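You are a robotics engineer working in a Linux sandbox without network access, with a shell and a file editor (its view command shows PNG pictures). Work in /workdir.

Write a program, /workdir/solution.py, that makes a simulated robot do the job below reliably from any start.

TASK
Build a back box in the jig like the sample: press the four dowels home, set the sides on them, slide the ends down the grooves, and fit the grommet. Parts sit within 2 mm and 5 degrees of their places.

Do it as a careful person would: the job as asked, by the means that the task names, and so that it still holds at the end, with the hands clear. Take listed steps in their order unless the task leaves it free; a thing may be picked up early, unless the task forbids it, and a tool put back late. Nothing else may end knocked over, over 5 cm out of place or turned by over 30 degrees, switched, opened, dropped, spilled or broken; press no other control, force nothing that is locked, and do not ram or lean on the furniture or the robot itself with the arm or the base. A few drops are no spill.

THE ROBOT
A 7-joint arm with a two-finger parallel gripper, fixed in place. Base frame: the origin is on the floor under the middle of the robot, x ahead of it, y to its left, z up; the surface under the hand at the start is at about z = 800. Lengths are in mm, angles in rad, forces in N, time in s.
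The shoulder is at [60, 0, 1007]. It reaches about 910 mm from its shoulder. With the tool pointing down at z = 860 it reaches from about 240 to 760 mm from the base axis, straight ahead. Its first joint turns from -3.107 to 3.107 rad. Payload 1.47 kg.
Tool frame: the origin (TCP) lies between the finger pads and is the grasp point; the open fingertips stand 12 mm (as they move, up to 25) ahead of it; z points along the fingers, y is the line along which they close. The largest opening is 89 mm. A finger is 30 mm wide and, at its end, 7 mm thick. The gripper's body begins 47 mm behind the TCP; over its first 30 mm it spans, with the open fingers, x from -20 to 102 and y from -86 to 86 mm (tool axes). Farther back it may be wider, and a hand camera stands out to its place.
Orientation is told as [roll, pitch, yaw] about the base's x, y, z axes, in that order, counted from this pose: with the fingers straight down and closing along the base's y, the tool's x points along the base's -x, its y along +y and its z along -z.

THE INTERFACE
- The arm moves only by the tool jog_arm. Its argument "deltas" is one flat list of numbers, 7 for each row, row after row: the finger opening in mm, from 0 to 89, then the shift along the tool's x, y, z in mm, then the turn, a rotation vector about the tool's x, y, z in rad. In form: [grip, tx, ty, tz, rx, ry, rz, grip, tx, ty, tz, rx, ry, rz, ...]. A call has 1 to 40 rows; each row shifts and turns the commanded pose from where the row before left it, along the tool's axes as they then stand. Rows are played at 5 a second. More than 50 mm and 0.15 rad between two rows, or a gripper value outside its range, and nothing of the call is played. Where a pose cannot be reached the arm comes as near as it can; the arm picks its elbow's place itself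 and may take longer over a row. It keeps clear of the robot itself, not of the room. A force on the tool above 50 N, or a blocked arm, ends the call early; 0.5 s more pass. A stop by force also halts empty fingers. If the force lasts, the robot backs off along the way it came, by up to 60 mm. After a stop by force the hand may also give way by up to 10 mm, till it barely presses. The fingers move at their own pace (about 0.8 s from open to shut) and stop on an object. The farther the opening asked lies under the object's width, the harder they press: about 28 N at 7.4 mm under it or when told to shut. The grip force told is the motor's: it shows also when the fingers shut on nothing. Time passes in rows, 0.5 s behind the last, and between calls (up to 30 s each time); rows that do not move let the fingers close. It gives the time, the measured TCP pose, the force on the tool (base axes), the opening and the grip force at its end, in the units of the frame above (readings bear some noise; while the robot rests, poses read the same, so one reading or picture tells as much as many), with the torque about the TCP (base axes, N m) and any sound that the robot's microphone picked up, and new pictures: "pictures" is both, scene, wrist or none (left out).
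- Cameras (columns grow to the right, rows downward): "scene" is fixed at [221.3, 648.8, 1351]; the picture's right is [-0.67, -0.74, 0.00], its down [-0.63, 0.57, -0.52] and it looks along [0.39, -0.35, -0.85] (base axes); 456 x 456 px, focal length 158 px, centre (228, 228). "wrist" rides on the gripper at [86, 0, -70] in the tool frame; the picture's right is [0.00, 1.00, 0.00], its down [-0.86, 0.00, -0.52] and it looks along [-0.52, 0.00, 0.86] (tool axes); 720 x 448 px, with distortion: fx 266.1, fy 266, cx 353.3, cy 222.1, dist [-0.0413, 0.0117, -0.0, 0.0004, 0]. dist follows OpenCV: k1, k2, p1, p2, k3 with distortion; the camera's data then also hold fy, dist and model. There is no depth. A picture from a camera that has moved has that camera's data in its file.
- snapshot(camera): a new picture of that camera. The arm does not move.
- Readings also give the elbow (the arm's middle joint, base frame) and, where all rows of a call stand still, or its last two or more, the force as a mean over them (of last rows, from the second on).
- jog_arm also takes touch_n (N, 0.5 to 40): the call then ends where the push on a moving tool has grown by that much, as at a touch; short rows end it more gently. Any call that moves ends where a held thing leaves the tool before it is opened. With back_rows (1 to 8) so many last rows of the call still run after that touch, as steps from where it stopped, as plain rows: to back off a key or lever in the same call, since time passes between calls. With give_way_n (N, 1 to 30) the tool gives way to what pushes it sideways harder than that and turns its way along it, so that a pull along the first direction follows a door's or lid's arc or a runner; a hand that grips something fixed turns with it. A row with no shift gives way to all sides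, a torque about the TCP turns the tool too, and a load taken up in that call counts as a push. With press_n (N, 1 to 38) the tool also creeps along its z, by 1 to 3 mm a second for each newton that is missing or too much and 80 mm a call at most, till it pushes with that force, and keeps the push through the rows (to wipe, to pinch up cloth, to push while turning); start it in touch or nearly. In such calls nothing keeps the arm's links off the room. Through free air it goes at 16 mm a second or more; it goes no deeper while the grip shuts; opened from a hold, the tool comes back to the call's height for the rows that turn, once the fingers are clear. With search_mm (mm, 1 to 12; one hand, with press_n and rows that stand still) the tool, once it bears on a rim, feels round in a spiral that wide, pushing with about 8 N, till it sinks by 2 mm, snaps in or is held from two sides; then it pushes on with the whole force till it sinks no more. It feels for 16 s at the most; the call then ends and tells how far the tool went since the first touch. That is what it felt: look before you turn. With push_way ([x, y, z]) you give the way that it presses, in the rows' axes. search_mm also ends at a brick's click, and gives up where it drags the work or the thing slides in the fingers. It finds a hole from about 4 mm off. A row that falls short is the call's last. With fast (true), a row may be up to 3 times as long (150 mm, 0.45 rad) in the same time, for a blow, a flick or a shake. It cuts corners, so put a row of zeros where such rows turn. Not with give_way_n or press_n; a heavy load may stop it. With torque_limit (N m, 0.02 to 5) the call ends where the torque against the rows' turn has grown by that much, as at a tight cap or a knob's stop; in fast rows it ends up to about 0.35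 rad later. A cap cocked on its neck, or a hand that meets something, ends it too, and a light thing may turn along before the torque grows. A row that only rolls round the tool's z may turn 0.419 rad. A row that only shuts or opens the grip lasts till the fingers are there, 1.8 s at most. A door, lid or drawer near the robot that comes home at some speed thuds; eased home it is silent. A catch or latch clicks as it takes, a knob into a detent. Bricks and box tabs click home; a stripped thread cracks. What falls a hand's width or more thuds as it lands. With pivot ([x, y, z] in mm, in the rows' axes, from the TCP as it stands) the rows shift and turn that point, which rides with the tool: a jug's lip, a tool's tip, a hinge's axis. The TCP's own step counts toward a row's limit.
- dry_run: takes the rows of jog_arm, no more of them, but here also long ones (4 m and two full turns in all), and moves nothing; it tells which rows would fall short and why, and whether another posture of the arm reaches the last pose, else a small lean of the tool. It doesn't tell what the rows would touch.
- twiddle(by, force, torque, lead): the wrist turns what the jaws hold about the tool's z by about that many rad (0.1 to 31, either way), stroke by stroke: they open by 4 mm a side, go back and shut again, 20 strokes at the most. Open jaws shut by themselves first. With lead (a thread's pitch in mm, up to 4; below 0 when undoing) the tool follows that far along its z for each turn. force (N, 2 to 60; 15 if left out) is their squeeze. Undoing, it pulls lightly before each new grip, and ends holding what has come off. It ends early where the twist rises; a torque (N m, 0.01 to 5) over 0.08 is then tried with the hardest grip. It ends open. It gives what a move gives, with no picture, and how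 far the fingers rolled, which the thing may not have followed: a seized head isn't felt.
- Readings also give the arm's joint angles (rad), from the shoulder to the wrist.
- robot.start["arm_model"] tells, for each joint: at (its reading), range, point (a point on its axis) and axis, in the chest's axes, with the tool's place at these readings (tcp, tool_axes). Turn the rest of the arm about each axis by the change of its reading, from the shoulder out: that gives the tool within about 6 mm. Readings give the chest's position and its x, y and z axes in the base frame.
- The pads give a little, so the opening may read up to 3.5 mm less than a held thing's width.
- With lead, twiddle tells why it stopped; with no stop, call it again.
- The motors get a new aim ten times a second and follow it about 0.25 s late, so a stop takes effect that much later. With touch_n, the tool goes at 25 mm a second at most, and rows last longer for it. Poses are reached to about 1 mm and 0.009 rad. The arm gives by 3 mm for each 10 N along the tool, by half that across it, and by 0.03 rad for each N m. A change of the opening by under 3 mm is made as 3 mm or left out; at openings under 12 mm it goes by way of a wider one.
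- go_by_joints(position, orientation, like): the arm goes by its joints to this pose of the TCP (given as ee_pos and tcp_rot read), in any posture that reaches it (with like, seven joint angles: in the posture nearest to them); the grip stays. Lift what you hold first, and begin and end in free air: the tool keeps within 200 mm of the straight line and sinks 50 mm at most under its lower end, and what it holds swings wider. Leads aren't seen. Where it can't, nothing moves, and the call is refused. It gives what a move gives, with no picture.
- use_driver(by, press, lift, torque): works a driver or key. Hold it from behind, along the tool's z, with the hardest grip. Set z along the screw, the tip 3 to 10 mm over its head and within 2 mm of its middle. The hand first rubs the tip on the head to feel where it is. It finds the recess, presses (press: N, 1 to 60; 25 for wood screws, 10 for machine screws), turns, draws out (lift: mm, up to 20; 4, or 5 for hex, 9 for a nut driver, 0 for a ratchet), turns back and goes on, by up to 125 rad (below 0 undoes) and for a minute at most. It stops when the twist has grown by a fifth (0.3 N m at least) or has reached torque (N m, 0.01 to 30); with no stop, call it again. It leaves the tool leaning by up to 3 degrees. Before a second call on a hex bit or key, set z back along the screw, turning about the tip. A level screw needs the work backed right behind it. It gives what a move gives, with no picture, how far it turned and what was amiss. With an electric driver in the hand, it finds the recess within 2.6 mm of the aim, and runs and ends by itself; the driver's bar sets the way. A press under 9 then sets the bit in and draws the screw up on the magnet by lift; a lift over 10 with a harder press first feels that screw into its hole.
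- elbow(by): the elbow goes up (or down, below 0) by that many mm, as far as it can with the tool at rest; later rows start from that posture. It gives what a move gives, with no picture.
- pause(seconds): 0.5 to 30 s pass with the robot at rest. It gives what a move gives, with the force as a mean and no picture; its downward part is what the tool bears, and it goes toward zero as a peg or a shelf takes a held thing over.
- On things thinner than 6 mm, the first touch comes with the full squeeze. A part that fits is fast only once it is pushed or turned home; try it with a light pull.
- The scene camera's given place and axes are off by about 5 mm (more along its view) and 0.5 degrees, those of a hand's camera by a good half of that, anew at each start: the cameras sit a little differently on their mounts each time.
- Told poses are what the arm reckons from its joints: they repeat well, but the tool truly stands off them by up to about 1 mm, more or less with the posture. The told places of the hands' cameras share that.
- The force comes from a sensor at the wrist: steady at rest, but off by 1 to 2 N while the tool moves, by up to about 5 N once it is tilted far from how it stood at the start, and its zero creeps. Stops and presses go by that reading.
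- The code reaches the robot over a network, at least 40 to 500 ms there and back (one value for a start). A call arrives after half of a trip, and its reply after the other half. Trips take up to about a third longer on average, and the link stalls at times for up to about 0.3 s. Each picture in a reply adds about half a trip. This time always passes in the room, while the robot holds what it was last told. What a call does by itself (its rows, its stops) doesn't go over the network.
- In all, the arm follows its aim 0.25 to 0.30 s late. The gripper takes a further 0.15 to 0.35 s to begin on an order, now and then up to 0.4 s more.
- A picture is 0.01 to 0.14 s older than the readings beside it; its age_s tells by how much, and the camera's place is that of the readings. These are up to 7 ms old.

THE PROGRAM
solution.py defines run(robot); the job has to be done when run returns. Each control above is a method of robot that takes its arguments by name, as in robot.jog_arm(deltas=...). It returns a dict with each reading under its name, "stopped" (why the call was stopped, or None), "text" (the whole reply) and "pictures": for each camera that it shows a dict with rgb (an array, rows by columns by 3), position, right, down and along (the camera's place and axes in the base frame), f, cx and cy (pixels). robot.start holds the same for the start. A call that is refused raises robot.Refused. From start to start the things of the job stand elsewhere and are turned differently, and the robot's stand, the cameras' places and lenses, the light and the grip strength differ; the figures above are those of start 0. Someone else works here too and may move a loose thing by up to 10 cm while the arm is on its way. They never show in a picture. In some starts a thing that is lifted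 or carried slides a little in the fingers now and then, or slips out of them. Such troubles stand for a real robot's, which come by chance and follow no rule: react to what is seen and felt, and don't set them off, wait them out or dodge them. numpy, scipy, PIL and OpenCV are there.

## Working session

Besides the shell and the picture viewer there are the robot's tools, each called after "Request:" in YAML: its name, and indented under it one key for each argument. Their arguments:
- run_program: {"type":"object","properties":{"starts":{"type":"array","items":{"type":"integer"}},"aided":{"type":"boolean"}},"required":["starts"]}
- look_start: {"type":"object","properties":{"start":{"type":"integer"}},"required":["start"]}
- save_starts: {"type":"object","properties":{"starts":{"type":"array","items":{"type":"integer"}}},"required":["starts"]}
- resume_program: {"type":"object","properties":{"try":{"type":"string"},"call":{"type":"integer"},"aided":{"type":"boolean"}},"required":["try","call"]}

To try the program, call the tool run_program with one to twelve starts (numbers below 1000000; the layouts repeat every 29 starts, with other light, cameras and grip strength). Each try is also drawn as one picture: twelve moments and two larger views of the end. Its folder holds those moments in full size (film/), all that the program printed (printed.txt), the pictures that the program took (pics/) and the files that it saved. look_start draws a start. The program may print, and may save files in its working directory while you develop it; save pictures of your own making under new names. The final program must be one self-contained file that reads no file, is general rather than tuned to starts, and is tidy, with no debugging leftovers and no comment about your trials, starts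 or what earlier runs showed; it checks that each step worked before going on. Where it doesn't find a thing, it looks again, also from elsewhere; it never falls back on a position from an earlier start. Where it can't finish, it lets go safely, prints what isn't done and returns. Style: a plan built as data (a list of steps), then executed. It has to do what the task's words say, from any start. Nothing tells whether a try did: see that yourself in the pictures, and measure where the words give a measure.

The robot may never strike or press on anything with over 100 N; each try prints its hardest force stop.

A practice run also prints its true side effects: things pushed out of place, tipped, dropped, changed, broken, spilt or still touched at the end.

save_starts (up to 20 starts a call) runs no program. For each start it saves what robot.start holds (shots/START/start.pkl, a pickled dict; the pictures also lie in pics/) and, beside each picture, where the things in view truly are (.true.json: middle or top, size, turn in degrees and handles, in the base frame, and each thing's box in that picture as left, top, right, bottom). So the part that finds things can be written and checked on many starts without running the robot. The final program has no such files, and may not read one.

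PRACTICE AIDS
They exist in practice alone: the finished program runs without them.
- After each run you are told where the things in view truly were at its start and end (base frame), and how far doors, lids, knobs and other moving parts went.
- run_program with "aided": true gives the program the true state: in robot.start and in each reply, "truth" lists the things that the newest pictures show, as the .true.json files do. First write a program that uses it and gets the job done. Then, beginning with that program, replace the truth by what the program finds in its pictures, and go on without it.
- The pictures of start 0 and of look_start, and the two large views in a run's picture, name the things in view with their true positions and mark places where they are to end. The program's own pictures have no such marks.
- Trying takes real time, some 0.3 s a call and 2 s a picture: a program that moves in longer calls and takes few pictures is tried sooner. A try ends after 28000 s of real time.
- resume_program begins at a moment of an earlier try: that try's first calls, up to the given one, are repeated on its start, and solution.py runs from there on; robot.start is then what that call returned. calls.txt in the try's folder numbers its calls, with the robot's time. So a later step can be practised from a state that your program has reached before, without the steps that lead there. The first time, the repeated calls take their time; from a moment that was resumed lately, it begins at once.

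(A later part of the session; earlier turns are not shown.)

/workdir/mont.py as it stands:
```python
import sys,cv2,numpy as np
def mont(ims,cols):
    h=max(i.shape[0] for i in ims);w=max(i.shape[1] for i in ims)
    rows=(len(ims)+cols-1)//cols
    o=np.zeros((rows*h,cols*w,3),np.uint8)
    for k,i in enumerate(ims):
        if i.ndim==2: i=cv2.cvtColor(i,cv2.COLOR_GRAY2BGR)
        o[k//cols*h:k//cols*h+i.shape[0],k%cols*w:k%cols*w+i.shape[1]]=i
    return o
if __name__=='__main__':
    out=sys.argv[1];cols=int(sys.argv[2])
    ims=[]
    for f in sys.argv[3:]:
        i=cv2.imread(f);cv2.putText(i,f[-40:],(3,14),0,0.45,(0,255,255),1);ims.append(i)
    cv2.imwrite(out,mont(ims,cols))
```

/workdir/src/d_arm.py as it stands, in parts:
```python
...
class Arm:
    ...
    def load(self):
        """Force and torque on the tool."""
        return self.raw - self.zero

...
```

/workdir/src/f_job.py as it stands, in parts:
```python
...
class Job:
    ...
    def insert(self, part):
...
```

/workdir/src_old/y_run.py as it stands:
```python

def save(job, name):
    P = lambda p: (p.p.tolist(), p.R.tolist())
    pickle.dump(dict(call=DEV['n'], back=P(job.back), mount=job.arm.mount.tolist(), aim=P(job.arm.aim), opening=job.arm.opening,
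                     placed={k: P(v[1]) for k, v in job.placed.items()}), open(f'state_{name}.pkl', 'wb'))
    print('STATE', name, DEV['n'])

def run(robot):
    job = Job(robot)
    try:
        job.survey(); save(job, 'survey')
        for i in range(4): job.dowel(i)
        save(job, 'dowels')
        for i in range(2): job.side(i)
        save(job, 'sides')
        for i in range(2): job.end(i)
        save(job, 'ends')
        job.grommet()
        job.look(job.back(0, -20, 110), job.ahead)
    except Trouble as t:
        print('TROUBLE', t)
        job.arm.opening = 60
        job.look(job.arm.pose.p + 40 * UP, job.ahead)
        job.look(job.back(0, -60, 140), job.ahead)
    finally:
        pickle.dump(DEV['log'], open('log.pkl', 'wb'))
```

```bash
cd /workdir && cat src/c_find.py src/d_arm.py
```

```text
# ---------------------------------------------------------------- finding things

class Map:
    """A square grid on a level plane, for laying pictures flat."""

    def __init__(self, centre, half, pitch):
        self.centre, self.pitch, self.size = np.array(centre, float), pitch, 2 * int(half / pitch) + 1
        line = (np.arange(self.size) - self.size // 2) * pitch
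        self.points = self.centre + np.stack([*np.meshgrid(line, line), np.zeros((self.size,) * 2)], -1)

    def best_places(self, layers, score, count, step, apart, span=np.pi):
        """The best poses by score(mean, yaw); mean(length, width, x, y) averages the layers over a rectangle."""
        middle, found = (self.size // 2,) * 2, []
        for yaw in np.arange(0, span, step):
            turned = cv2.warpAffine(layers.astype(np.float32), cv2.getRotationMatrix2D(middle, np.degrees(yaw), 1),
                                    (self.size,) * 2)

            def mean(length, width, x=0, y=0):
                box = [2 * int(side / self.pitch / 2) + 1 for side in (length, width)]
                shift = [-int(round(v / self.pitch)) for v in (y, x)]
                return np.roll(cv2.blur(turned, box, borderType=cv2.BORDER_CONSTANT), shift, (0, 1))

            scores = score(mean, yaw).astype(np.float32)
            for _ in range(count):
                _, best, _, cell = cv2.minMaxLoc(scores)
                offset = turn(yaw * UP) @ (*(np.subtract(cell, middle) * self.pitch), 0)
                found.append((best, Pose(self.centre + offset, yaw=yaw)))
                cv2.circle(scores, cell, int(apart / self.pitch), -1e9, -1)
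        places = []
        for best, pose in sorted(found, key=lambda f: -f[0]):
            if all(np.linalg.norm(pose.p - other.p) > apart or abs(wrap(pose.yaw - other.yaw, span)) > 0.3
                   for _, other in places):
                places.append((best, pose))
        return places[:count]


def dark_holes(view, back):
    """How many of the back's holes show dark and empty."""
    ring = np.array([turn(a * UP) @ (5, 0, 0) for a in np.arange(8) * np.pi / 4])
    count = 0
    for x, y in HOLES:
        if view.sees(back(x, y, 0)[None])[0]:
            count += (view.sample(view.pixel(back(x, y, 0)[None])).mean()
                      < 0.75 * np.median(view.sample(view.pixel(back(ring + (x, y, 0)))).mean(-1)))
    return count


def find_back(view, around, height):
    """The plywood back: a plain, light rectangle in a darker frame, with holes in the right places."""
    plane = Map((*around[:2], height), 520, 2.5)
    seen = view.sees(plane.points)[..., None]
    colour = view.sample(view.pixel(plane.points)).clip(0) + 4
    light = colour.mean(-1, keepdims=True)
    hue = colour[..., ::2] / light
    layers = np.dstack([np.log(light), hue, (hue ** 2).sum(-1)]) * seen
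    layers = np.dstack([layers, seen])

    def score(mean, _):
        inner, edge, outer = mean(185, 85), mean(205, 105), mean(225, 125)
        ring = outer * 225 * 125 - edge * 205 * 105
        shown = inner[..., 4]
        inner, ring = inner / (shown[..., None] + 1e-3), ring / (np.abs(ring[..., 4:]) + 10)
        motley = np.sqrt(np.maximum(inner[..., 3] - (inner[..., 1:3] ** 2).sum(-1), 0))
        return np.where(shown > 0.75, (inner[..., 0] - ring[..., 0]) / (motley + 0.03), -1)

    for _, guess in plane.best_places(layers, score, 5, np.radians(4), 30):
        pose, share = fit([view], BACK, guess, (8, 8, 10, 0, 0, 0.06))
        if share > 0.5 and dark_holes(view, pose) >= 3:
            return pose
    return None


class Paint:
    """A range of colours, as logarithms of red to green, blue to green and brightness, against the plywood's."""

    def __init__(self, red, blue, light):
        self.range = Block(red, blue, light)

    def covers(self, colours, plywood):
        red, green, blue = logs = np.moveaxis(np.log((colours.clip(0) + 3) / (plywood + 3)), -1, 0)
        return self.range.holds(np.stack([red - green, blue - green, logs.max(0)], -1))


STAINED = Paint((0.2, 0.8), (-3, 0.08), (-3, 1))
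RUBBER = Paint((-0.25, 0.15), (0.05, 0.5), (-5, -0.45))
BEECH = Paint((-0.1, 0.12), (-0.25, 0.15), (-0.6, 1))


def likely_places(view, centre, half, length, width, painted, count):
    """Where a level rectangle at the centre's height may lie, by its edges and its colour."""
    pitch = float(np.clip((view.pose.p[2] - centre[2]) / 250, 0.6, 1.5))
    plane = Map(centre, min(half, 320 * pitch), pitch)
    colour = view.sample(view.pixel(plane.points))
    down, right = np.gradient(cv2.GaussianBlur(np.sqrt(colour.clip(0) + 8), (0, 0), 0.6), axis=(0, 1))
    grain = ((right + 1j * down) ** 2).sum(-1)
    strength = np.sqrt(np.abs(grain))
    grain = grain / (strength * (strength + 0.25) + 1e-9)
    layers = np.dstack([grain.real, grain.imag, np.abs(grain), painted(cv2.blur(colour, (3, 3)))])

    def score(mean, yaw):
        lengthwise = np.float32([-np.cos(2 * yaw), -np.sin(2 * yaw), 0, 0])
        one, other = (mean(length - 3, 0, 0, y) @ lengthwise for y in (-width / 2, width / 2))
        ends = sum(mean(0, width - 2, x, 0) @ -lengthwise for x in (-length / 2, length / 2))
        beyond = sum(mean(6, width - 5, x, 0)[..., 3] for x in (-length / 2 - 16, length / 2 + 16))
        inside = mean(length - 5, width - 5)
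        return one + other + 2 * np.minimum(one, other) + 0.6 * (ends - beyond) - inside[..., 2] + 1.5 * inside[..., 3]

    found = plane.best_places(layers * view.sees(plane.points)[..., None], score, count, min(3 * pitch / length, 0.12), 8)
    return [pose for _, pose in found]


def painted_share(views, shape, pose, painted, others):
    """How much of a shape, where it is in sight, has the right colour."""
    points = pose(np.random.default_rng(0).uniform(-0.6, 0.6, (80, 3)) * shape.high * (1 + 0.5 * (shape.high > 30)))
    hits = []
    for view in views:
        shown = view.sees(points)
        for other, place in others:
            shown &= ~other.hides(place.inv(view.pose.p), place.inv(points))
        hits += list(painted(view.sample(view.pixel(points)))[shown])
    return np.sum(hits) / max(len(hits), 20)


# ---------------------------------------------------------------- the arm

class Trouble(Exception):
    """A step did not go as it should."""


def upright_tool(point, heading, lean=0.0):
    """Tool axes at a point: fingers down, the camera toward heading; lean tips the fingers that way."""
    return Pose(point, turn(heading * UP) @ turn(-lean * Y) @ np.diag([1.0, -1.0, -1.0]))


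class Arm:
    """Moves the tool to poses, keeps track of the commanded one, and allows for the arm's give."""
    JOINT_STIFFNESS = np.array([3100, 1170, 820, 1250, 320, 285, 1e4])  # N m per rad
    GIVE_ALONG, GIVE_ROUND = 0.36, 0.015  # mm per N, rad per N m
    REACH = 642  # shoulder to wrist, with the elbow still a little bent

    def __init__(self, robot):
        self.robot, self.model = robot, robot.start["arm_model"]
        self.joint_points = np.array(self.model["point"]) + robot.start["chest position"]
        self.shoulder = self.joint_points[0]
        self.mount, self.zero = np.zeros(6), np.zeros(6)
        self.tips = np.array([0, 0, fingertip(0)])
        self.opening = 89
        self.read(robot.start)
        self.aim = self.pose

    def read(self, reply):
        self.reply = reply
        self.pose = Pose(reply["ee_pos"], Rotation.from_euler("xyz", reply["tcp_rot"]).as_matrix() @ FINGERS_DOWN)
        self.width = reply["width"]
        self.raw = np.r_[reply.get("mean force", reply["contact_force"]), reply["torque"]]
        self.snapped = any(word in str(reply.get("heard")) for word in ("snap", "click"))
        picture = (reply.get("pictures") or {}).get("wrist")
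        self.view = View(picture, self.pose, self.width, self.mount) if picture else None

    @property
    def load(self):
        """Force and torque on the tool."""
        return self.raw - self.zero

    def tare(self):
        self.zero = self.raw.copy()

    def tips_at(self, point, heading, lean=0.0):
        return upright_tool(point, heading, lean) * Pose(-self.tips)

    def move(self, *goals, step=40, look=False, touch=None):
        """Goes through the goals in straight lines and comes to rest. Returns whether a touch ended the move."""
        rows, ends = [], [self.aim]
        for goal in goals:
            last = ends[-1]
            gap = last.gap_to(goal)
            count = max(1, int(np.ceil(max(np.linalg.norm(gap[:3]) / step, np.linalg.norm(gap[3:]) / 0.12))))
            for share in np.arange(1, count + 1) / count:
                ends.append(Pose(last.p + share * gap[:3], turn(share * gap[3:]) @ last.R))
                row = ends[-2].inv * ends[-1]
                rows.append([self.opening, *row.p, *turn_of(row.R)])
        rows += [[self.opening] + [0] * 6] * (0 if touch else 3 if look else 2)
        for first in range(0, len(rows), 40):
            options = {"touch_n": touch} if touch else {}
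            if look and first + 40 >= len(rows):
                options["pictures"] = "wrist"
            self.read(self.robot.jog_arm(deltas=[float(v) for row in rows[first:first + 40] for v in row], **options))
            stopped = self.reply.get("stopped")
            if stopped and touch and "as was asked" in stopped:
                way = unit(ends[-1].p - ends[0].p)
                self.aim = self.aim.moved(way * (way @ (self.pose.p - self.aim.p)))
                trace(self)  #dev
                return True
            if stopped:
                self.aim = self.pose
                trace(self)  #dev
                raise Trouble(stopped)
            self.aim = ends[min(first + 40, len(ends) - 1)]
            trace(self)  #dev
        return False

    def rise(self, height, **options):
        return self.move(self.aim.moved(height * UP), **options)

    def grip(self, opening, **options):
        self.opening = opening
        self.move(**options)

    def outward(self, point):
        return np.arctan2(*(point - self.shoulder)[1::-1])

    def bearing(self, pose):
        """Where the camera stands round the tool, counted from outward; the wrist can't pass half a turn."""
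        return wrap(np.arctan2(pose.R[0, 1], -pose.R[1, 1]) - self.outward(pose.p))

    def way_to(self, goal, count):
        """Poses on the straight way to the goal, turning the way round that the wrist allows."""
        start = self.aim
        swing = self.bearing(goal) - self.bearing(start) + wrap(self.outward(goal.p) - self.outward(start.p))
        rest = turn_of(turn(-swing * UP) @ goal.R @ start.R.T)
        return [Pose(start.p + (goal.p - start.p) * t, turn(swing * t * UP) @ turn(rest * t) @ start.R)
                for t in np.linspace(0, 1, count + 1)]

    def travel(self, goal, height, **options):
        """To the goal, keeping at that height or above on the way."""
        way = [pose.moved(UP * max(0, height - pose.p[2])) for pose in self.way_to(goal, 3)]
        self.move(way[0], *way, goal, **options)
        gap = self.aim.gap_to(self.pose)
        if np.linalg.norm(gap[:3]) + 100 * np.linalg.norm(gap[3:]) > 4:
            self.aim = self.pose
            self.move(goal, **options)
        else:
            self.aim = Pose(self.aim.p + 0.4 * gap[:3], turn(0.4 * gap[3:]) @ self.aim.R)

    def reaches(self, pose):
        hand = pose(0, 0, -247)
        inward = self.shoulder - hand
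        wrist = hand + 76 * unit(inward - (inward @ pose.R[:, 2]) * pose.R[:, 2])
        return np.linalg.norm(wrist - self.shoulder) < self.REACH

    def within_reach(self, pose, pivot, headroom=0, axis=None):
        """The pose, tipped outward about the pivot no more than the arm's reach calls for, and that angle."""
        level = turn(self.outward(pose.p) * UP) @ -Y
        axis = level if axis is None else axis * np.copysign(1, axis @ level)
        for angle in np.arange(0, 0.7, 0.01):
            tipped = pose.turned(angle * axis, pivot)
            if self.reaches(tipped.moved(headroom * UP)):
                break
        return tipped, angle

    def settle(self, goal, point, within=0.4, tries=2):
        """Brings a point of the tool over its place at the goal, as closely as the motors allow."""
        if np.abs(self.aim.gap_to(goal) * [1, 1, 1, 300, 300, 300]).max() > 1.5:
            self.move(goal, step=6)
        for _ in range(tries):
            gap = (goal(point) - self.pose(point)) * [1, 1, 0]
            if np.abs(gap).max() < within:
                break
            self.move(self.aim.moved(gap))

    def compliance(self):
        """How the tool gives (mm, rad) for a force and torque on it, in this posture."""
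        chain, columns = Pose(), []
        changes = np.array(self.reply["joint angles"]) - self.model["at"]
        for axis, point, change in zip(np.array(self.model["axis"]), self.joint_points, changes):
            columns.append(np.r_[np.cross(chain.R @ axis, self.pose.p - chain(point)) / 1000, chain.R @ axis])
            chain = chain * Pose().turned(axis * change, point)
        jacobian = np.array(columns).T
        give = jacobian / self.JOINT_STIFFNESS @ jacobian.T
        give[:3] *= 1000
        give[:3, :3] += self.GIVE_ALONG * np.outer(self.pose.R[:, 2], self.pose.R[:, 2])
        give[3:, 3:] += self.GIVE_ROUND * np.eye(3)
        return give

    def bear(self, goal, force, point):
        """Aims so that the tool stands plumb over the goal, at its present height, pushing down at point."""
        lever = goal.R @ point / 1000
        wanted = np.r_[force * UP, np.cross(lever, force * UP)]
        off = self.aim.gap_to(self.pose) + self.compliance() @ (wanted - self.load)
        self.move(Pose(np.r_[goal.p[:2], self.pose.p[2]] - off[:3], turn(-off[3:]) @ goal.R), step=4)

    def press(self, goal, force, point):
        """Pushes straight down, harder and harder, until the force or the goal is reached or something snaps."""
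        for _ in range(20):
            self.bear(goal, min(max(self.load[2], 0) + 5, force + 1), point)
            if np.linalg.norm(self.load[:2]) > 1.5:
                goal = Pose((*self.pose.p[:2], goal.p[2]), goal.R)
            if self.snapped or self.load[2] > force - 1.5 or self.pose.p[2] < goal.p[2]:
                break
        return goal

    def ease(self, goal, point, stride=12):
        """Takes the push off, without dragging sideways."""
        for _ in range(8):
            if self.load[2] < 1.4:
                break
            self.bear(goal, max(self.load[2] - stride, 0), point)
```

```bash
cd /workdir && cat src/f_job.py src/y_run.py src/z_dev.py
```

```text
# ---------------------------------------------------------------- the job
# Places are given from the middle of the back's top face: x along it, y away from the dowel holder, z up.

@dataclass(eq=False)
class Part:
    name: str
    shape: Shape
    paint: Paint
    place: Pose  # where it belongs in the box
    store: Pose  # its slot in the holder or rack; None for a loose part
    pinch: float  # the height of the fingertips on it, from its middle
    entry: float  # how far above its place it first meets its seat
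    at: Pose = None  # where it was last seen (base frame)
    done: bool = False

    @property
    def size(self):
        return self.shape.high - self.shape.low


ACROSS = np.pi / 2
PARTS = [Part(f"dowel {i + 1}", DOWEL, BEECH, Pose((x, y, 5), yaw=ACROSS), Pose((slot, -125, 1), yaw=ACROSS), 2, 8)
         for i, ((x, y), slot) in enumerate(zip(HOLES, (-45, 45, -15, 15)))] + [
    Part("far side", SIDE, STAINED, Pose((0, 44, 21), yaw=np.pi), None, 1, 18),
    Part("near side", SIDE, STAINED, Pose((0, -44, 21)), None, 1, 18),
    Part("plain end", PLAIN_END, STAINED, Pose((-88, 0, 21), yaw=ACROSS), Pose((181, -15, 9), yaw=ACROSS), -7, 42),
    Part("notched end", NOTCHED_END, STAINED, Pose((88, 0, 21), yaw=ACROSS), Pose((229, -15, 9), yaw=ACROSS), -9, 42),
    Part("grommet", GROMMET, RUBBER, Pose((88, 0, 28.5), yaw=ACROSS), None, -2, 27)]

TABLE = -16
FIXTURES = [Shape([Block(*spans)]) for spans in (
    ((-100, 100), (-50, 50), (TABLE, 0)),  # the back
    ((-116, 116), (-66, 66), (TABLE, -3)),  # the jig
    ((-60, 60), (-140, -110), (TABLE, -4)),  # the dowel holder
    ((160, 250), (-70, 40), (TABLE, -6)),  # the rack
    ((126, 326), (119, 219), (TABLE, 36)))]  # the sample
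CARTONS = Shape([Block((-600, 126), (120, 600), (TABLE, 50))])
LOOKOUTS = [(-330, -30), (-130, -30), (70, -10), (250, -30)]
FINGERTIPS = Shape([Block((-15, 15), (-6.25, 6.25), (10, 25))], 1).only(lambda x, y, z: (x == 15) & (abs(y) == 6.25))
CAMERA, SIGHT = np.array([86, 0, -70]), np.array([-0.42, 0, 0.91])


def spiral(along, across, pitch):
    """Level offsets, about a pitch apart, on widening rings within an ellipse."""
    offsets, rings = [np.zeros(3)], int(round(along / pitch))
    for share in np.arange(1, rings + 1) / rings:
        angles = np.linspace(0, 2 * np.pi, 2 * int(np.ceil(1.5 * share * (along + across) / pitch)), endpoint=False)
        offsets += [np.array([share * along * np.sin(a), share ** 0.5 * across * np.cos(a), 0]) for a in angles]
    return offsets


class Job:
    def __init__(self, robot):
        self.arm = Arm(robot)
        self.parts = {part.name: replace(part) for part in PARTS}
        self.back = self.plywood = None
        self.held = None  # the pose of the part in the fingers, in the tool's axes

    # ---- getting about

    @property
    def ahead(self):
        return self.back.yaw + ACROSS

    def things(self, but=None):
        return ([(shape, self.back) for shape in FIXTURES]
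                + [(part.shape, part.at) for part in self.parts.values() if part.at and part is not but])

    @staticmethod
    def overlap(points, things, margin):
        """How far the points would have to rise to pass over the things that they come near."""
        rise = -100.0
        for shape, pose in things:
            frame = Pose(pose.p, yaw=pose.yaw)
            corners = (frame.inv * pose)(list(product(*zip(shape.low, shape.high))))
            local, low, high = frame.inv(points), corners.min(0), corners.max(0)
            near = ((local > low - margin) & (local < high + margin))[:, :2].all(1)
            rise = np.max(high[2] - local[near, 2], initial=rise)
        return rise

    def go(self, goal, part=None, **options):
        """Takes the hand, and the part if it holds one, over everything on the way to the goal."""
        arm, points = self.arm, hand_points(max(self.arm.opening, self.arm.width))
        if part:
            points = np.vstack([points, self.held(part.shape.points)])
        things = self.things(part) + [(CARTONS, self.back)]
        height = max(pose.p[2] + self.overlap(pose(points), things, 12) for pose in arm.way_to(goal, 24)) + 9
        if not part:
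            height = max(height, self.back.p[2] + 50 + fingertip(min(arm.opening, arm.width)))
        arm.travel(goal, height, step=20 if part else 40, **options)

    def look_at(self, point, distance, heading, lean=0.0):
        arm = self.arm
        goal, _ = arm.within_reach(upright_tool(point, heading, lean) * Pose(-CAMERA - distance * SIGHT), point)
        if self.back:
            self.go(goal, look=True)
        else:
            arm.travel(goal, 0, look=True)
        return arm.view

    # ---- looking

    def find_jig(self):
        """Finds the back, feels its height, and learns from it how the camera and the fingers sit."""
        arm, height = self.arm, 800 - TABLE
        first, back = arm.outward(arm.pose.p), find_back(arm.view, arm.pose.p, height)
        spots = [(swing, radius) for radius in (600, 430) for swing in (0, 0.6, -0.6, 1.2, -1.2, 1.8, -1.8)]
        for swing, radius in spots:
            if back:
                point = back.p
                back = find_back(self.look_at(point, 260, arm.outward(point), 0.2), point, point[2])
                if back:
                    break
            point = arm.shoulder * [1, 1, 0] + turn((first + swing) * UP) @ (radius, 0, height)
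            back = find_back(self.look_at(point, 380, first + swing, 0.3), point, height)
        else:
            raise Trouble("the plywood back was not found")
        square = arm.outward(back.p) - ACROSS
        self.back = Pose(back.p, yaw=square + wrap(back.yaw - square, np.pi))
        DEV["ref"] = self.back  #dev
        views = [self.look_at(self.back(x, y, 0), distance, self.ahead + swing) for x, y, distance, swing in (
            (10, -30, 200, 0), (-20, -25, 155, ACROSS), (20, -25, 155, -ACROSS), (-10, -10, 145, 0))]
        arm.opening = 0
        spot = self.back(0, -20, 0)
        self.go(arm.within_reach(arm.tips_at(spot, self.ahead), spot, 25)[0].moved(25 * UP), look=True)
        closed = arm.view
        if not arm.rise(-45, step=1.5, touch=2):
            raise Trouble("the back was not felt where it was seen")
        found = calibrate(views, self.back, min(arm.pose(arm.tips + x * X)[2] for x in (-15, 15)))
        if not found:
            raise Trouble("the back could not be measured")
        self.back, arm.mount = found
        DEV["ref"] = self.back  #dev
        closed.pose = closed.told.nudged(arm.mount)
        tips, share = fit([closed], FINGERTIPS, closed.tool, (0, 2.5, 0, 0, 0, 0))
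        arm.tips[1] = closed.tool.inv(tips.p)[1]
        face = self.back([(x, y, 0) for x in range(-80, 81, 10) for y in range(-30, 31, 10)])
        self.plywood = np.median(views[0].sample(views[0].pixel(face[views[0].sees(face)])), 0)
        note("tips", arm.tips, share, "plywood", self.plywood)  #dev
        for part in self.parts.values():
            part.at = part.store and self.back * part.store

    def match(self, part, views, guess, slack):
        """Fits the part near a guess. Returns its pose and how well edges and colour then agree, 0 to 1."""
        others = self.things(part)
        pose, share = fit(views, part.shape, guess, slack, others)
        if part.shape is SIDE:
            shares = [fit(views, GROOVES, pose * Pose(yaw=yaw), (1, 0.5, 0, 0, 0, 0), others)[1] for yaw in (0, np.pi)]
            DEV["grooves"] = np.round(shares, 2)  #dev
            if shares[1] > shares[0]:
                pose, share = fit(views, SIDE, pose * Pose(yaw=np.pi), np.minimum(slack, (1, 1, 1, .01, .01, .01)), others)
        colour = painted_share(views, part.shape, pose, self.painted(part), others)
        note("match", part.name, fmt(pose), share, colour, DEV["grooves"] if part.shape is SIDE else "")  #dev
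        return pose, share * min(1, 0.4 + colour)

    def painted(self, part):
        return lambda colours: part.paint.covers(colours, self.plywood)

    def sightings(self, part, views, spots, half):
        """Where the pictures show a part of this kind that is not yet accounted for, the clearest first."""
        length, width, height = part.size
        found = []
        for view, spot in zip(views, spots):
            level = (*spot[:2], self.back.p[2] + TABLE + height)
            for top in likely_places(view, level, half, length, width, self.painted(part), 5):
                guess = top.moved(-height / 2 * UP)
                if self.overlap(guess(0.7 * part.shape.points), self.things(part), 0) < 1:
                    near = sorted(views, key=lambda v: np.linalg.norm(v.pose.p - guess.p))[:2]
                    found.append(self.match(part, near, guess, (4, 3, 0, 0, 0, 4 / length)))
        kept = []
        for pose, likeness in sorted(found, key=lambda f: -f[1]):
            if likeness > 0.55 and self.overlap(pose(part.shape.points), [(part.shape, p) for p in kept], 8) < 0:
                kept.append(pose)
        return kept

    def scan_table(self, shift=0):
        self.arm.opening = 89
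        spots = [self.back(x + shift, y + shift, TABLE) for x, y in LOOKOUTS]
        return [self.look_at(spot, 330, self.ahead, 0.35) for spot in spots], spots

    def find_loose_parts(self):
        views, spots = self.scan_table()
        for shape in (SIDE, GROMMET):
            parts = [part for part in self.parts.values() if part.shape is shape]
            poses = self.sightings(parts[0], views, spots, 280)[:len(parts)]
            for part, pose in zip(parts, sorted(poses, key=lambda p: np.linalg.norm(p.p - self.back.p))):
                part.at = pose
                note("FOUND", part.name, fmt(pose))  #dev

    def search(self, part, last):
        """Looks for a part round the point where it was last, then over the whole table."""
        part.at, self.arm.opening = None, 89
        for shift in (None, 0, -50, 50):
            if shift is not None:
                poses = self.sightings(part, *self.scan_table(shift), 280)
            elif last is not None:
                spot = np.r_[last[:2], self.back.p[2] + TABLE]
                views = [self.look_at(spot + self.back.R @ (x, 0, 0), 200 + part.size[0] / 2, self.ahead, 0.35) for x in (-40, 40)]
                poses = self.sightings(part, views, [spot] * 2, 130 + part.size[0] / 2)
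            else:
                continue
            for pose in poses[:3]:
                view = self.look_at(pose.p, 170, self.arm.outward(pose.p), 0.2)
                pose, likeness = self.match(part, [view], pose, (3, 3, 0, 0, 0, 3 / part.size[0]))
                if likeness > 0.6:
                    part.at = pose
                    return
            if part.store: break  #dev
        raise Trouble(f"the {part.name} was not found")

    # ---- picking

    def places(self, part, back=None):
        """The poses in which the part sits right in the box."""
        yaws = (0,) if part.shape in (SIDE, DOWEL) else (0, np.pi)
        return [(back or self.back) * part.place * Pose(yaw=yaw) for yaw in yaws]

    def tool_for(self, part, pose, grip, headroom):
        """The tool pose for the part at that pose, rolled about the part's foot if out of reach, and the roll."""
        return self.arm.within_reach(pose * grip, pose(0, 0, part.shape.low[2]), headroom, pose.R[:, 0])

    def strain(self, tool, roll):
        return 30 * roll + 5 * max(0, abs(self.arm.bearing(tool)) - 1.9) ** 2 + 0.05 * abs(self.arm.bearing(tool))

    def choose_grip(self, part):
        """The tool pose on the part that has room, and that the arm reaches best both there and in the box."""
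        arm, options = self.arm, []
        points, things = hand_points(part.size[1] + 10), self.things(part)
        offsets = {SIDE: (0, -20, 20, -45, 45), GROMMET: (0, -7, 7, -14, 14)}.get(part.shape, (0,))
        foot = part.at(0, 0, part.shape.low[2])
        for heading, lean, offset in product((0, np.pi), np.arange(-0.32, 0.5, 0.04), offsets):
            grip = arm.tips_at((offset, 0, part.pinch), heading, lean)
            cost = min(self.strain(*self.tool_for(part, place, grip, part.entry + 12)) for place in self.places(part))
            cost += abs(lean) + 3 * lean ** 2 + 2 * abs(offset) / part.size[0]
            for slant in (0,) if part.store else (0, -0.14, 0.14):
                tool, roll = self.tool_for(part, part.at.turned(slant * part.at.R[:, 0], foot), grip, 60)
                options.append((cost + self.strain(tool, (roll + abs(slant)) / 3), tool))
        best = (np.inf, None)
        for cost, tool in sorted(options, key=lambda option: option[0]):
            if cost > best[0]:
                break
            cost += sum(np.clip(self.overlap(tool(points), things, margin) + 1, 0, 3) for margin in (-2, 0, 2))
            best = min(best, (cost, tool), key=lambda option: option[0])
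        note("grip", fmt(best[1] * Pose(arm.tips), part.at), best[0])  #dev
        return best[1]

    def pick(self, part):
        arm = self.arm
        slack = (3, 3, 0, 0, 0, 0 if part.shape is DOWEL else 3 / part.size[0])
        above = part.shape.high[2] - part.pinch + 20
        tool = self.choose_grip(part)
        for _ in range(5):
            arm.opening = part.size[1] + 10
            self.go(tool.moved(above * UP), look=True)
            pose, likeness = self.match(part, [arm.view], part.at, slack)
            if likeness > 0.55:
                part.at = pose
            else:
                self.search(part, part.at.p)
            tool = self.choose_grip(part)
            if np.abs(arm.aim.gap_to(tool.moved(above * UP)) * [1, 1, 1, 50, 50, 50]).max() < 6:
                break
        else:
            raise Trouble(f"the {part.name} could not be made out")
        views = [arm.view]
        arm.settle(tool.moved((above - 12) * UP), arm.tips, tries=0)
        arm.tare()
        if arm.rise(12 - above, step=4, touch=3):
            raise Trouble(f"the fingers met something on their way round the {part.name}")
        arm.settle(tool, arm.tips, within=0.7, tries=1)
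        arm.move(look=True)
        pose, likeness = self.match(part, views + [arm.view], part.at, np.multiply(slack, 0.5))
        arm.grip(0, look=True)
        self.held = arm.pose.inv * pose
        square = self.held.R[:, 1] * np.sign(self.held.R[1, 1])
        self.held = self.held.turned(np.cross(square, Y), arm.tips)
        self.held.p[1] = arm.tips[1]
        self.check_hold(part)
        if part.store and np.linalg.norm(arm.load[:2]) > 1.5:
            arm.bear(arm.pose, 0, arm.tips)
        arm.rise(12, step=4)

    def check_hold(self, part):
        if abs(self.arm.width - part.size[1]) > 2.5:
            raise Trouble(f"the {part.name} is not in the fingers")

    # ---- fitting

    def bring(self, part):
        """Carries the part over its seat and measures both. Returns the tool pose that would put it home."""
        arm = self.arm

        def goal(back):
            entries = [self.tool_for(part, place.moved(part.entry * UP), self.held.inv, 12)
                       for place in self.places(part, back)]
            tool, roll = min(entries, key=lambda entry: self.strain(*entry))
            return tool.moved(-part.entry * UP), roll

        self.go(goal(self.back)[0].moved((part.entry + 11) * UP), part, look=True)
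        self.check_hold(part)
        views, spin = [arm.view], 0 if part.shape is DOWEL else 1 / part.size[0]
        same, kept = fit(views, part.shape, arm.pose * self.held, (0, 1, 0, 0, 0, spin))
        slid, share = fit(views, part.shape, same, (6, 0, 6, 0, 0.12, 0))
        note("in hand", fmt(same, arm.pose * self.held), kept, "slid", fmt(slid, same), share)  #dev
        pose = slid if share > kept + 0.1 else same
        self.held = arm.pose.inv * pose
        members = [(BACK, Pose())] + [(p.shape, p.place) for p in self.parts.values() if p.done]
        seat = Group(members, part.place.p, part.size[0] / 2 + 25)
        back, share = fit(views, seat, self.back, (1.5, 1.5, 0, 0, 0, 0), [(part.shape, pose)])
        note("seat", fmt(back), share)  #dev
        arm.tare()
        return goal(back if share > 0.6 else self.back)

    def stand_in_hole(self, part, goal):
        """Sets a dowel in the mouth of its hole, where it gives under a push as it would not on the rim."""
        arm, foot = self.arm, self.held(0, 0, part.shape.low[2])
        for offset in spiral(3, 2.5, 1.8):
            spot = goal.moved(self.back.R @ part.place.R @ offset)
            arm.settle(spot.moved((part.entry + 3) * UP), foot)
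            if not arm.rise(-12, step=1, touch=1.5):
                raise Trouble(f"the {part.name} met nothing")
            first = arm.pose.p[2]
            spot = arm.press(spot, 10, foot)
            sunk = first - arm.pose.p[2]
            note("sunk", sunk, "depth", -self.back.inv(arm.pose(foot))[2], "offset", (arm.pose(foot) - goal(foot)) @ self.back.R)  #dev
            arm.ease(spot, foot)
            if sunk > 0.8:
                return
            arm.rise(3)
        raise Trouble(f"the {part.name} did not find its hole")

    def slide_in(self, part, goal, enough):
        """Lowers the part until it is within enough of its place, feeling round wherever it is caught."""
        arm, foot = self.arm, self.held(0, 0, part.shape.low[2])
        arm.settle(goal.moved((part.entry + 3) * UP), foot)
        for _ in range(4):
            arm.rise(goal.p[2] - 6 - arm.aim.p[2], step=2, touch=1.5)
            if arm.pose.p[2] < goal.p[2] + enough:
                note("height", arm.pose.p[2] - goal.p[2], "offset", (arm.pose(foot) - goal(foot)) @ self.back.R)  #dev
                return
            arm.bear(Pose(arm.pose.p, goal.R), 3, foot)
            middle = arm.aim
            for offset in spiral(3.2, 1.5, 0.8):
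                arm.move(middle.moved(self.back.R @ part.place.R @ offset))
                if arm.load[2] < 1.2:
                    break
            else:
                break
        raise Trouble(f"the {part.name} did not find its way in")

    def insert(self, part):
        arm = self.arm
        goal, roll = self.bring(part)
        if part.shape is DOWEL:
            self.stand_in_hole(part, goal)
        elif roll > 0.015:
            # At the end of its reach the arm holds a side aslant; it slides down once it is eased upright.
            self.slide_in(part, goal, part.entry - 1.2)
            arm.move(look=True)  #dev
            slant = (arm.pose * self.held).R[:, 2] * [1, 1, 0]
            arm.grip(part.size[1] + 4)
            arm.move(arm.aim.moved(-36 * slant), step=1)
            arm.move(look=True)  #dev
        else:
            self.slide_in(part, goal, 9)
        part.at, self.held = self.back * part.place, None
        arm.grip(part.size[1] + 10)
        arm.rise(part.shape.high[2] - part.pinch + 10, step=8, look=True)
        P, q = fit([arm.view], part.shape, part.at.moved(7.5 * UP * (part.shape is DOWEL)), (2, 2, 0 if part.shape is DOWEL else 3, .1, .1, 0), self.things(part)); note("released", fmt(P, part.at), q)  #dev

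    def press_home(self, part):
        """Presses on the part's top with the shut fingertips, and feels that it then stands at its height."""
        arm = self.arm
        top = self.back(part.place(-25 * (part.shape is NOTCHED_END), 0, part.shape.high[2]))
        heading = self.ahead + ACROSS * (part.shape is GROMMET)
        tool, _ = arm.within_reach(arm.tips_at(top, heading), top, 20)
        arm.grip(0)
        arm.travel(tool.moved(max(12, arm.aim.p[2] - tool.p[2]) * UP), 0)
        for pressed in range(4):
            arm.settle(tool.moved((arm.aim.p[2] - tool.p[2]) * UP), arm.tips, within=0.6, tries=1)
            arm.tare()
            if not arm.rise(tool.p[2] - 4 - arm.aim.p[2], step=1.5, touch=1.5):
                raise Trouble(f"the {part.name} is not on its seat")
            proud = arm.pose.p[2] - tool.p[2]
            note("proud", proud)  #dev
            if proud > 1.3 or not pressed:
                try:
                    spot = arm.press(tool.moved(-2 * UP), 43 if proud > 1.3 else 20, arm.tips)
                    arm.ease(spot, arm.tips, 12 if arm.pose.p[2] > tool.p[2] + 1 else 50)
                except Trouble:
                    arm.move()
            arm.rise(max(4, proud + 2 + tool.p[2] - arm.aim.p[2]), step=6)
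            if proud < 1.3:
                return
        raise Trouble(f"the {part.name} stands {proud:.0f} mm too high")

    def back_off(self, part):
        """Gets clear after a trouble. A part that is still in the fingers stays there."""
        arm = self.arm
        if self.held and abs(arm.width - part.size[1]) > 2.5:
            part.at, self.held = arm.pose * self.held, None
            arm.grip(arm.width + 10)
        arm.rise(25, step=5)

    def fit_part(self, name):
        part = self.parts[name]
        for attempt in range(3):
            try:
                if not self.held:
                    if attempt or not part.at:
                        self.search(part, part.at and part.at.p)
                    self.pick(part)
                self.insert(part)
                self.press_home(part)
                part.done = True
                return
            except Trouble as trouble:
                print(f"{name}: {trouble}")
                note("TROUBLE", trouble)  #dev
                if "not found" in str(trouble): part.at = None; return  #dev
                self.back_off(part)
        raise Trouble(f"the {name} could not be fitted")

    def inspect(self):
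        self.arm.opening = 89
        views = [self.look_at(self.back(x, 0, 21), 190, self.ahead, 0.2) for x in (50, -50)]
        for part in list(self.parts.values())[4:]:
            pose, likeness = self.match(part, views, self.back * part.place, (2, 2, 2, 0.03, 0.03, 0.02))
            note("final", fmt(pose, self.back * part.place), likeness)  #dev


PLAN = [(Job.find_jig,), (Job.find_loose_parts,), *[(Job.fit_part, part.name) for part in PARTS], (Job.inspect,)]


def run(robot):
    job = Job(robot)
    DEV["job"] = job  #dev
    try:
        for action, *details in PLAN:
            note("STEP", action.__name__, *details)  #dev
            action(job, *details)
    except Trouble as trouble:
        print("Not done:", trouble)
    finally:  #dev
        pickle.dump(DEV['log'], open('log.pkl', 'wb'))  #dev

import pickle, sys, inspect
np.set_printoptions(suppress=True, linewidth=220, precision=2)
DEV = dict(n=0, log=[], ref=Pose(), quiet=False)
LOG = []
def say(*a):
    LOG.append(' '.join(map(str, a))); open('trace.txt', 'a').write(LOG[-1] + '\n')
def note(*a): say('   ', *[round(float(x), 2) if isinstance(x, (float, np.floating)) else x for x in a])
def fmt(P, ref=None):
    Q = (ref or DEV['ref']).inv * P
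    return f'{Q.p.round(2)} rpy {Rotation.from_matrix(Q.R).as_euler("xyz", degrees=True).round(2)}'
def trace(arm):
    DEV['n'] += 1; r = DEV['ref']; o = arm.reply
    who = '<'.join(f.function for f in inspect.stack(0)[2:4])
    DEV['log'].append(dict({k: v for k, v in o.items() if k not in ('pictures', 'truth')}, aim=(arm.aim.p, arm.aim.R), load=arm.load, who=who, mount=arm.mount, pic=arm.view is not None, ref=(r.p, r.R), opening=arm.opening, truth=o.get('truth') if arm.view else None, job=snapshot()))
    R = r.R.T @ arm.pose.R
    f1 = lambda v, n=1: '[' + ' '.join(f'{x:.{n}f}' for x in v) + ']'
    say(DEV['n'], who[:22], f1(r.inv(arm.pose.p)), 'a' + f1((arm.aim.p - arm.pose.p) @ r.R), 'z' + f1(np.degrees(R[:2, 2])), 'h%.1f' % np.degrees(np.arctan2(R[0, 1], -R[1, 1])),
          'F' + f1(arm.load[:3] @ r.R), 'T' + f1(arm.load[3:] @ r.R, 2), 'w', o['width'], (o.get('stopped') or '').replace('stopped in row', 'STOP').replace('the force on the tool', 'F')[:44], o.get('heard') or '', 'PIC' if arm.view else '')
def truth(arm, name):
    T = arm.reply.get('truth') or []
    if isinstance(T, dict): T = T['things']
    return [Pose(t['centre'], yaw=np.radians(t['yaw'])) for t in T if t['name'] == name]
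def snapshot():
    j = DEV.get('job'); P = lambda p: p and (p.p.tolist(), p.R.tolist())
    return j and dict(held=P(j.held), plywood=None if j.plywood is None else j.plywood.tolist(), tips=j.arm.tips.tolist(), parts={n: (P(p.at), p.done) for n, p in j.parts.items()})
```

```bash
cd /workdir && cat dev.py mkexp.py; ls runs | tail; ls runs/014_start3 runs/014_start3/pics | head -50; cat runs/014_start3/trace.txt | head -30; cat runs/014_start3/printed.txt
```

```text
import json,glob,pickle,sys,os
import numpy as np
for f in sorted(glob.glob('/workdir/src/[a-z]_*.py')): exec(compile(open(f).read(),f,'exec'))
from mont import mont
np.set_printoptions(suppress=True,linewidth=200,precision=2)
CAM_IN_TOOL=Pose((86.7,.6,-71.4),np.array([(0,1,.0027),(-.8563,.0015,-.5165),(-.5165,-.0023,.8563)]).T)
def loadview(f,mount=np.zeros(6),opening=89,cit=CAM_IN_TOOL):
    d=json.load(open(f.replace('.png','.json'))); d['rgb']=cv2.imread(f)[...,::-1].copy()
    v=View(d,None,opening,mount); v.tool=v.told*cit.inv; v.file=f; return v
def draw(v,things,z=3,pad=25,gam=.6,box=None):
    pts=[]
    for sh,P in things:
        p,_=sh.edges(P.inv(v.pose.p)); p=P(p); pts.append(v.pixel(p[v.sees(p)]))
    a=np.vstack(pts)
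    if box is None:
        if not len(a): return np.zeros((10,10,3),np.uint8)
        x0,y0=np.maximum(a.min(0)-pad,0).astype(int); x1,y1=(a.max(0)+pad).astype(int)
    else: x0,y0,x1,y1=box
    im=(255*(v.rgb[y0:y1,x0:x1,::-1]/255.)**gam).astype(np.uint8); im=cv2.resize(im,None,fx=z,fy=z,interpolation=cv2.INTER_CUBIC)
    for q,c in zip(pts,[(0,255,0),(255,255,0),(0,255,255),(255,0,255)]*9):
        for u in q: cv2.circle(im,tuple(np.rint(((u-[x0,y0]+.5)*z-.5)*16).astype(int)),14,c,-1,cv2.LINE_AA,4)
    return im
def runviews(run):
    log=pickle.load(open(f'runs/{run}/log.pkl','rb')); F=sorted(glob.glob(f'runs/{run}/pics/*_wrist.png')); F=[f for f in F if not f.endswith('000_wrist.png')]
    out={}
    for f,(i,o) in zip(F,[(i,o) for i,o in enumerate(log) if o['pic']]):
        d=json.load(open(f.replace('.png','.json'))); d['rgb']=cv2.imread(f)[...,::-1].copy()
        tool=Pose(o['ee_pos'],Rotation.from_euler('xyz',o['tcp_rot']).as_matrix()@FINGERS_DOWN)
        v=View(d,tool,o['width'],log[-1]['mount']); v.file=f; v.who=o['who']; v.back=Pose(*log[-1]['ref']); out[i+1]=v
    return out
def cut(v,box,z=3,gam=.7):
    x0,y0,x1,y1=box; im=v.rgb[y0:y1,x0:x1,::-1].astype(float); im=255*np.clip(im/np.percentile(im,99.5),0,1)**gam
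    return cv2.resize(im.astype(np.uint8),None,fx=z,fy=z,interpolation=cv2.INTER_CUBIC)
import sys,glob,pickle,re,numpy as np
body=sys.argv[1]; ST=[]
s=''.join(open(f).read() for f in sorted(glob.glob('src/[a-z]_*.py')) if 'y_run' not in f)
for a in sys.argv[2:]:
    run,call=a.split(':'); call=int(call); log=pickle.load(open(f'runs/{run}/log.pkl','rb')); o=log[call-1]
    n=int(run.split('start')[1]); d=pickle.load(open(f'shots/{n%29}/start.pkl','rb'))
    L=lambda t:[np.array(x).tolist() for x in t]
    ST.append(dict(call=call,ee=list(o['ee_pos']),aim=L(o['aim']),back=L(o['ref']),mount=np.array(o['mount']).tolist(),model=d['arm_model'],zero=(np.r_[o.get('mean force',o['contact_force']),o['torque']]-o['load']).tolist(),opening=o.get('opening',0)))
s+=f"\nSTATES={ST!r}\n"+'''
def resume(robot):
    st=min(STATES,key=lambda s:np.linalg.norm(np.subtract(s['ee'],robot.start['ee_pos'])))
    robot.start['arm_model']=st['model']
    job=Job(robot); arm=job.arm; job.back=DEV['ref']=Pose(*st['back']); arm.mount=np.array(st['mount']); arm.aim=Pose(*st['aim']); arm.opening=st['opening']; arm.zero=np.array(st['zero'])
    DEV['n']=st['call']
    return job
'''+open(body).read()
open('solution.py','w').write(s)
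010_start11
010_start18
010_start20
011_start1
012_start20
013_start1
014_start1
014_start20
014_start3
014_start7
runs/014_start3:
calls.txt
film
film.png
log.pkl
pics
printed.txt
solution.py
trace.txt

runs/014_start3/pics:
000_scene.json
000_scene.png
000_wrist.json
000_wrist.png
001_wrist.json
001_wrist.png
003_wrist.json
003_wrist.png
004_wrist.json
004_wrist.png
006_wrist.json
006_wrist.png
008_wrist.json
008_wrist.png
010_wrist.json
010_wrist.png
012_wrist.json
012_wrist.png
014_wrist.json
014_wrist.png
015_wrist.json
015_wrist.png
017_wrist.json
017_wrist.png
019_wrist.json
019_wrist.png
021_wrist.json
021_wrist.png
022_wrist.json
022_wrist.png
023_wrist.json
023_wrist.png
024_wrist.json
024_wrist.png
026_wrist.json
026_wrist.png
027_wrist.json
027_wrist.png
029_wrist.json
    STEP find_jig
1 travel<look_at [553.2 481.7 990.7] a[0.5 -0.5 -0.6] z[8.1 8.1] h44.4 F[-0.3 -0.2 0.0] T[0.06 -0.04 0.00] w 88.8   PIC
2 travel<look_at [596.7 239.9 1101.3] a[0.9 0.1 -0.1] z[15.3 6.9] h24.0 F[-0.4 -0.5 -0.2] T[0.05 -0.08 0.00] w 88.8   PIC
3 travel<look_at [368.1 502.1 1101.0] a[0.0 -0.4 0.2] z[8.8 14.4] h58.2 F[-0.6 -0.2 0.1] T[0.06 -0.07 -0.01] w 88.8   PIC
4 travel<look_at [639.4 -105.1 1102.0] a[-0.2 -0.4 -0.8] z[16.8 -2.9] h-10.2 F[0.1 -0.4 -0.7] T[0.03 -0.06 0.00] w 88.8   PIC
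5 travel<look_at [31.8 588.0 1100.2] a[-0.8 0.1 1.0] z[-0.9 16.7] h92.8 F[-0.8 0.1 0.5] T[0.03 -0.10 -0.03] w 88.8   PIC
6 travel<look_at [478.4 -414.1 1100.0] a[0.1 -0.0 1.2] z[11.8 -11.7] h-44.7 F[0.3 -0.2 -0.8] T[-0.05 -0.02 -0.01] w 88.8   PIC
7 travel<look_at [6.3 124.5 1099.6] a[-302.3 344.6 1.6] z[8.6 14.4] h60.1 F[-0.6 -0.3 0.3] T[0.04 -0.10 -0.01] w 88.8   PIC
8 travel<look_at [6.2 124.5 1099.8] a[-302.2 344.6 1.4] z[8.5 14.6] h60.0 F[-0.6 -0.4 0.2] T[0.05 -0.09 -0.02] w 88.8   PIC
9 travel<look_at [-481.8 -398.9 1099.7] a[653.3 -179.2 1.5] z[-15.4 6.7] h156.0 F[-0.4 -0.1 0.3] T[-0.01 -0.09 -0.01] w 88.8   PIC
10 travel<look_at [172.0 -576.6 1100.6] a[-0.5 -1.5 0.6] z[3.4 -16.4] h-79.1 F[0.5 0.3 -0.9] T[-0.12 0.01 -0.01] w 88.8   PIC
11 travel<look_at [358.2 -58.5 1101.2] a[84.1 229.2 0.0] z[16.8 -2.3] h-7.7 F[0.0 -0.1 -0.7] T[0.02 -0.04 0.00] w 88.8   PIC
12 travel<look_at [357.9 -59.3 1101.0] a[84.4 230.0 0.2] z[16.8 -2.2] h-7.8 F[-0.1 -0.1 -0.8] T[0.03 -0.06 0.00] w 88.8   PIC
13 travel<look_at [357.9 -59.3 1101.0] a[-78.8 416.2 0.2] z[16.8 -2.2] h-7.8 F[-0.1 -0.3 -0.7] T[0.04 -0.06 0.00] w 88.8   PIC
14 travel<look_at [357.2 -58.9 1100.9] a[-78.1 415.8 0.3] z[16.8 -2.2] h-7.8 F[-0.1 0.0 -1.0] T[-0.01 -0.06 -0.01] w 88.8   PIC
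15 travel<look_at [39.1 -409.6 1100.4] a[432.8 334.6 0.8] z[3.9 -16.4] h-76.6 F[0.1 0.2 -0.8] T[-0.11 0.05 -0.03] w 88.8   PIC
16 travel<look_at [471.8 -76.0 1101.0] a[0.1 1.0 0.2] z[16.6 -2.9] h-10.2 F[0.2 0.0 -0.7] T[0.03 -0.06 0.01] w 88.8   PIC
17 travel<look_at [471.8 -76.0 1101.0] a[-432.5 494.3 0.2] z[16.5 -2.9] h-10.2 F[-0.2 -0.2 -0.7] T[0.02 -0.08 0.00] w 88.8   PIC
18 travel<look_at [469.3 -74.6 1100.8] a[-430.0 492.9 0.4] z[16.5 -2.7] h-9.7 F[-0.1 -0.2 -0.6] T[0.03 -0.04 0.01] w 88.8   PIC
19 travel<look_at [-295.2 -230.0 1100.2] a[652.8 -64.6 1.0] z[-14.3 -8.9] h-147.2 F[-0.2 0.4 -0.3] T[-0.10 0.05 0.00] w 88.8   PIC
20 travel<look_at [357.5 -296.8 1100.3] a[0.1 2.2 0.9] z[12.0 -11.9] h-44.8 F[0.6 0.1 -0.8] T[-0.04 -0.01 -0.01] w 88.8   PIC
21 travel<look_at [29.6 79.0 1100.1] a[-222.9 254.6 1.1] z[9.1 14.0] h57.6 F[-0.5 -0.4 0.0] T[0.06 -0.09 -0.01] w 88.8   PIC
22 travel<look_at [29.8 78.8 1100.4] a[-223.1 254.8 0.8] z[9.1 14.1] h57.5 F[-0.5 -0.4 0.2] T[0.06 -0.08 -0.02] w 88.8   PIC
23 travel<look_at [-168.7 -115.0 1100.6] a[308.0 -296.2 0.6] z[-5.9 15.9] h109.9 F[-0.5 -0.1 0.5] T[0.00 -0.08 -0.03] w 88.8   PIC
24 travel<look_at [-167.6 -116.7 1101.1] a[306.9 -294.5 0.1] z[-6.0 15.8] h110.4 F[-0.4 0.0 0.4] T[-0.03 -0.07 -0.02] w 88.8   PIC
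Not done: the plywood back was not found
```

```bash
cd /workdir && python3 - <<'E'
import pickle
log=pickle.load(open('runs/014_start3/log.pkl','rb'))
print(log[6]['text'][:900]); print(log[6]['stopped'])
print(log[11]['text'][:500])
E
cat mont.py; head -5 runs/014_start7/trace.txt
python3 - <<'E'
import sys; sys.path.insert(0,'/workdir')
import cv2,numpy as np
ims=[cv2.imread(f'/workdir/runs/014_start{s}/pics/{n:03d}_wrist.png') for s in (3,7) for n in (0,1)]
cv2.imwrite('/workdir/v/a.png',np.vstack([np.hstack(ims[:2]),np.hstack(ims[2:])]))
E
```

```text
time_s: 46.8
ee_pos: [6.3, 124.5, 1099.6]
tcp_rot: [0.005, 0.298, -2.092]
contact_force: [-0.6, -0.3, 0.3]
torque: [0.04, -0.1, -0.01]
width: 88.8
gripper_force: 0.0
joint angles: [0.817, -1.628, 0.29, 2.48, 0.372, 1.957, -0.005]
elbow: [-153.1, -205.1, 1041.0]
out of reach, approached as far as the arm can: row 21 (row 21: the arm would meet the robot's body; short by 28.0 mm and 0.07 rad)
joints allow a turn about the tool's z of: [2.793, -1.047]
chest position: [-0.1, -0.0, 1006.9]
chest axes: [[1.0, 0.0, 0.0], [0.0, 1.0, 0.0], [0.0, 0.0, 1.0]]
None
time_s: 67.3
ee_pos: [357.9, -59.3, 1101.0]
tcp_rot: [-0.002, 0.3, 3.005]
contact_force: [-0.1, -0.1, -0.8]
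torque: [0.03, -0.06, 0.0]
width: 88.8
gripper_force: 0.0
joint angles: [3.051, 0.85, 3.067, 2.428, -0.054, 1.264, -0.005]
elbow: [-124.9, 13.0, 1239.8]
out of reach, approached as far as the arm can: row 1 (row 1: joint 1, 3 at its end (1 is at the shoulder); short by 35.0 mm and 0.087 rad)
joints allow a turn about the tool's z of: [2.967, -2.967]
chest position: [-0.1, -0.0, 1006.9]
che
import sys,cv2,numpy as np
def mont(ims,cols):
    h=max(i.shape[0] for i in ims);w=max(i.shape[1] for i in ims)
    rows=(len(ims)+cols-1)//cols
    o=np.zeros((rows*h,cols*w,3),np.uint8)
    for k,i in enumerate(ims):
        if i.ndim==2: i=cv2.cvtColor(i,cv2.COLOR_GRAY2BGR)
        o[k//cols*h:k//cols*h+i.shape[0],k%cols*w:k%cols*w+i.shape[1]]=i
    return o
if __name__=='__main__':
    out=sys.argv[1];cols=int(sys.argv[2])
    ims=[]
    for f in sys.argv[3:]:
        i=cv2.imread(f);cv2.putText(i,f[-40:],(3,14),0,0.45,(0,255,255),1);ims.append(i)
    cv2.imwrite(out,mont(ims,cols))
    STEP find_jig
1 travel<look_at [-18.2 583.9 1101.3] a[-0.0 -0.2 -0.1] z[-2.3 16.9] h97.7 F[-0.1 -0.4 -0.3] T[0.08 -0.01 0.00] w 88.7   PIC
2 travel<look_at [444.8 503.5 988.9] a[0.5 0.4 -0.3] z[6.9 9.1] h52.7 F[0.3 -0.6 -0.4] T[0.10 0.04 0.03] w 88.7   PIC
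3 travel<look_at [-334.1 438.2 1100.6] a[0.0 -0.7 0.6] z[-11.3 12.8] h131.9 F[-0.3 -0.1 0.2] T[0.02 -0.04 -0.01] w 88.7   PIC
4 travel<look_at [325.0 525.4 1101.2] a[-0.0 0.6 0.0] z[7.8 15.2] h63.1 F[0.3 -0.6 -0.5] T[0.10 0.01 0.02] w 88.7   PIC
```

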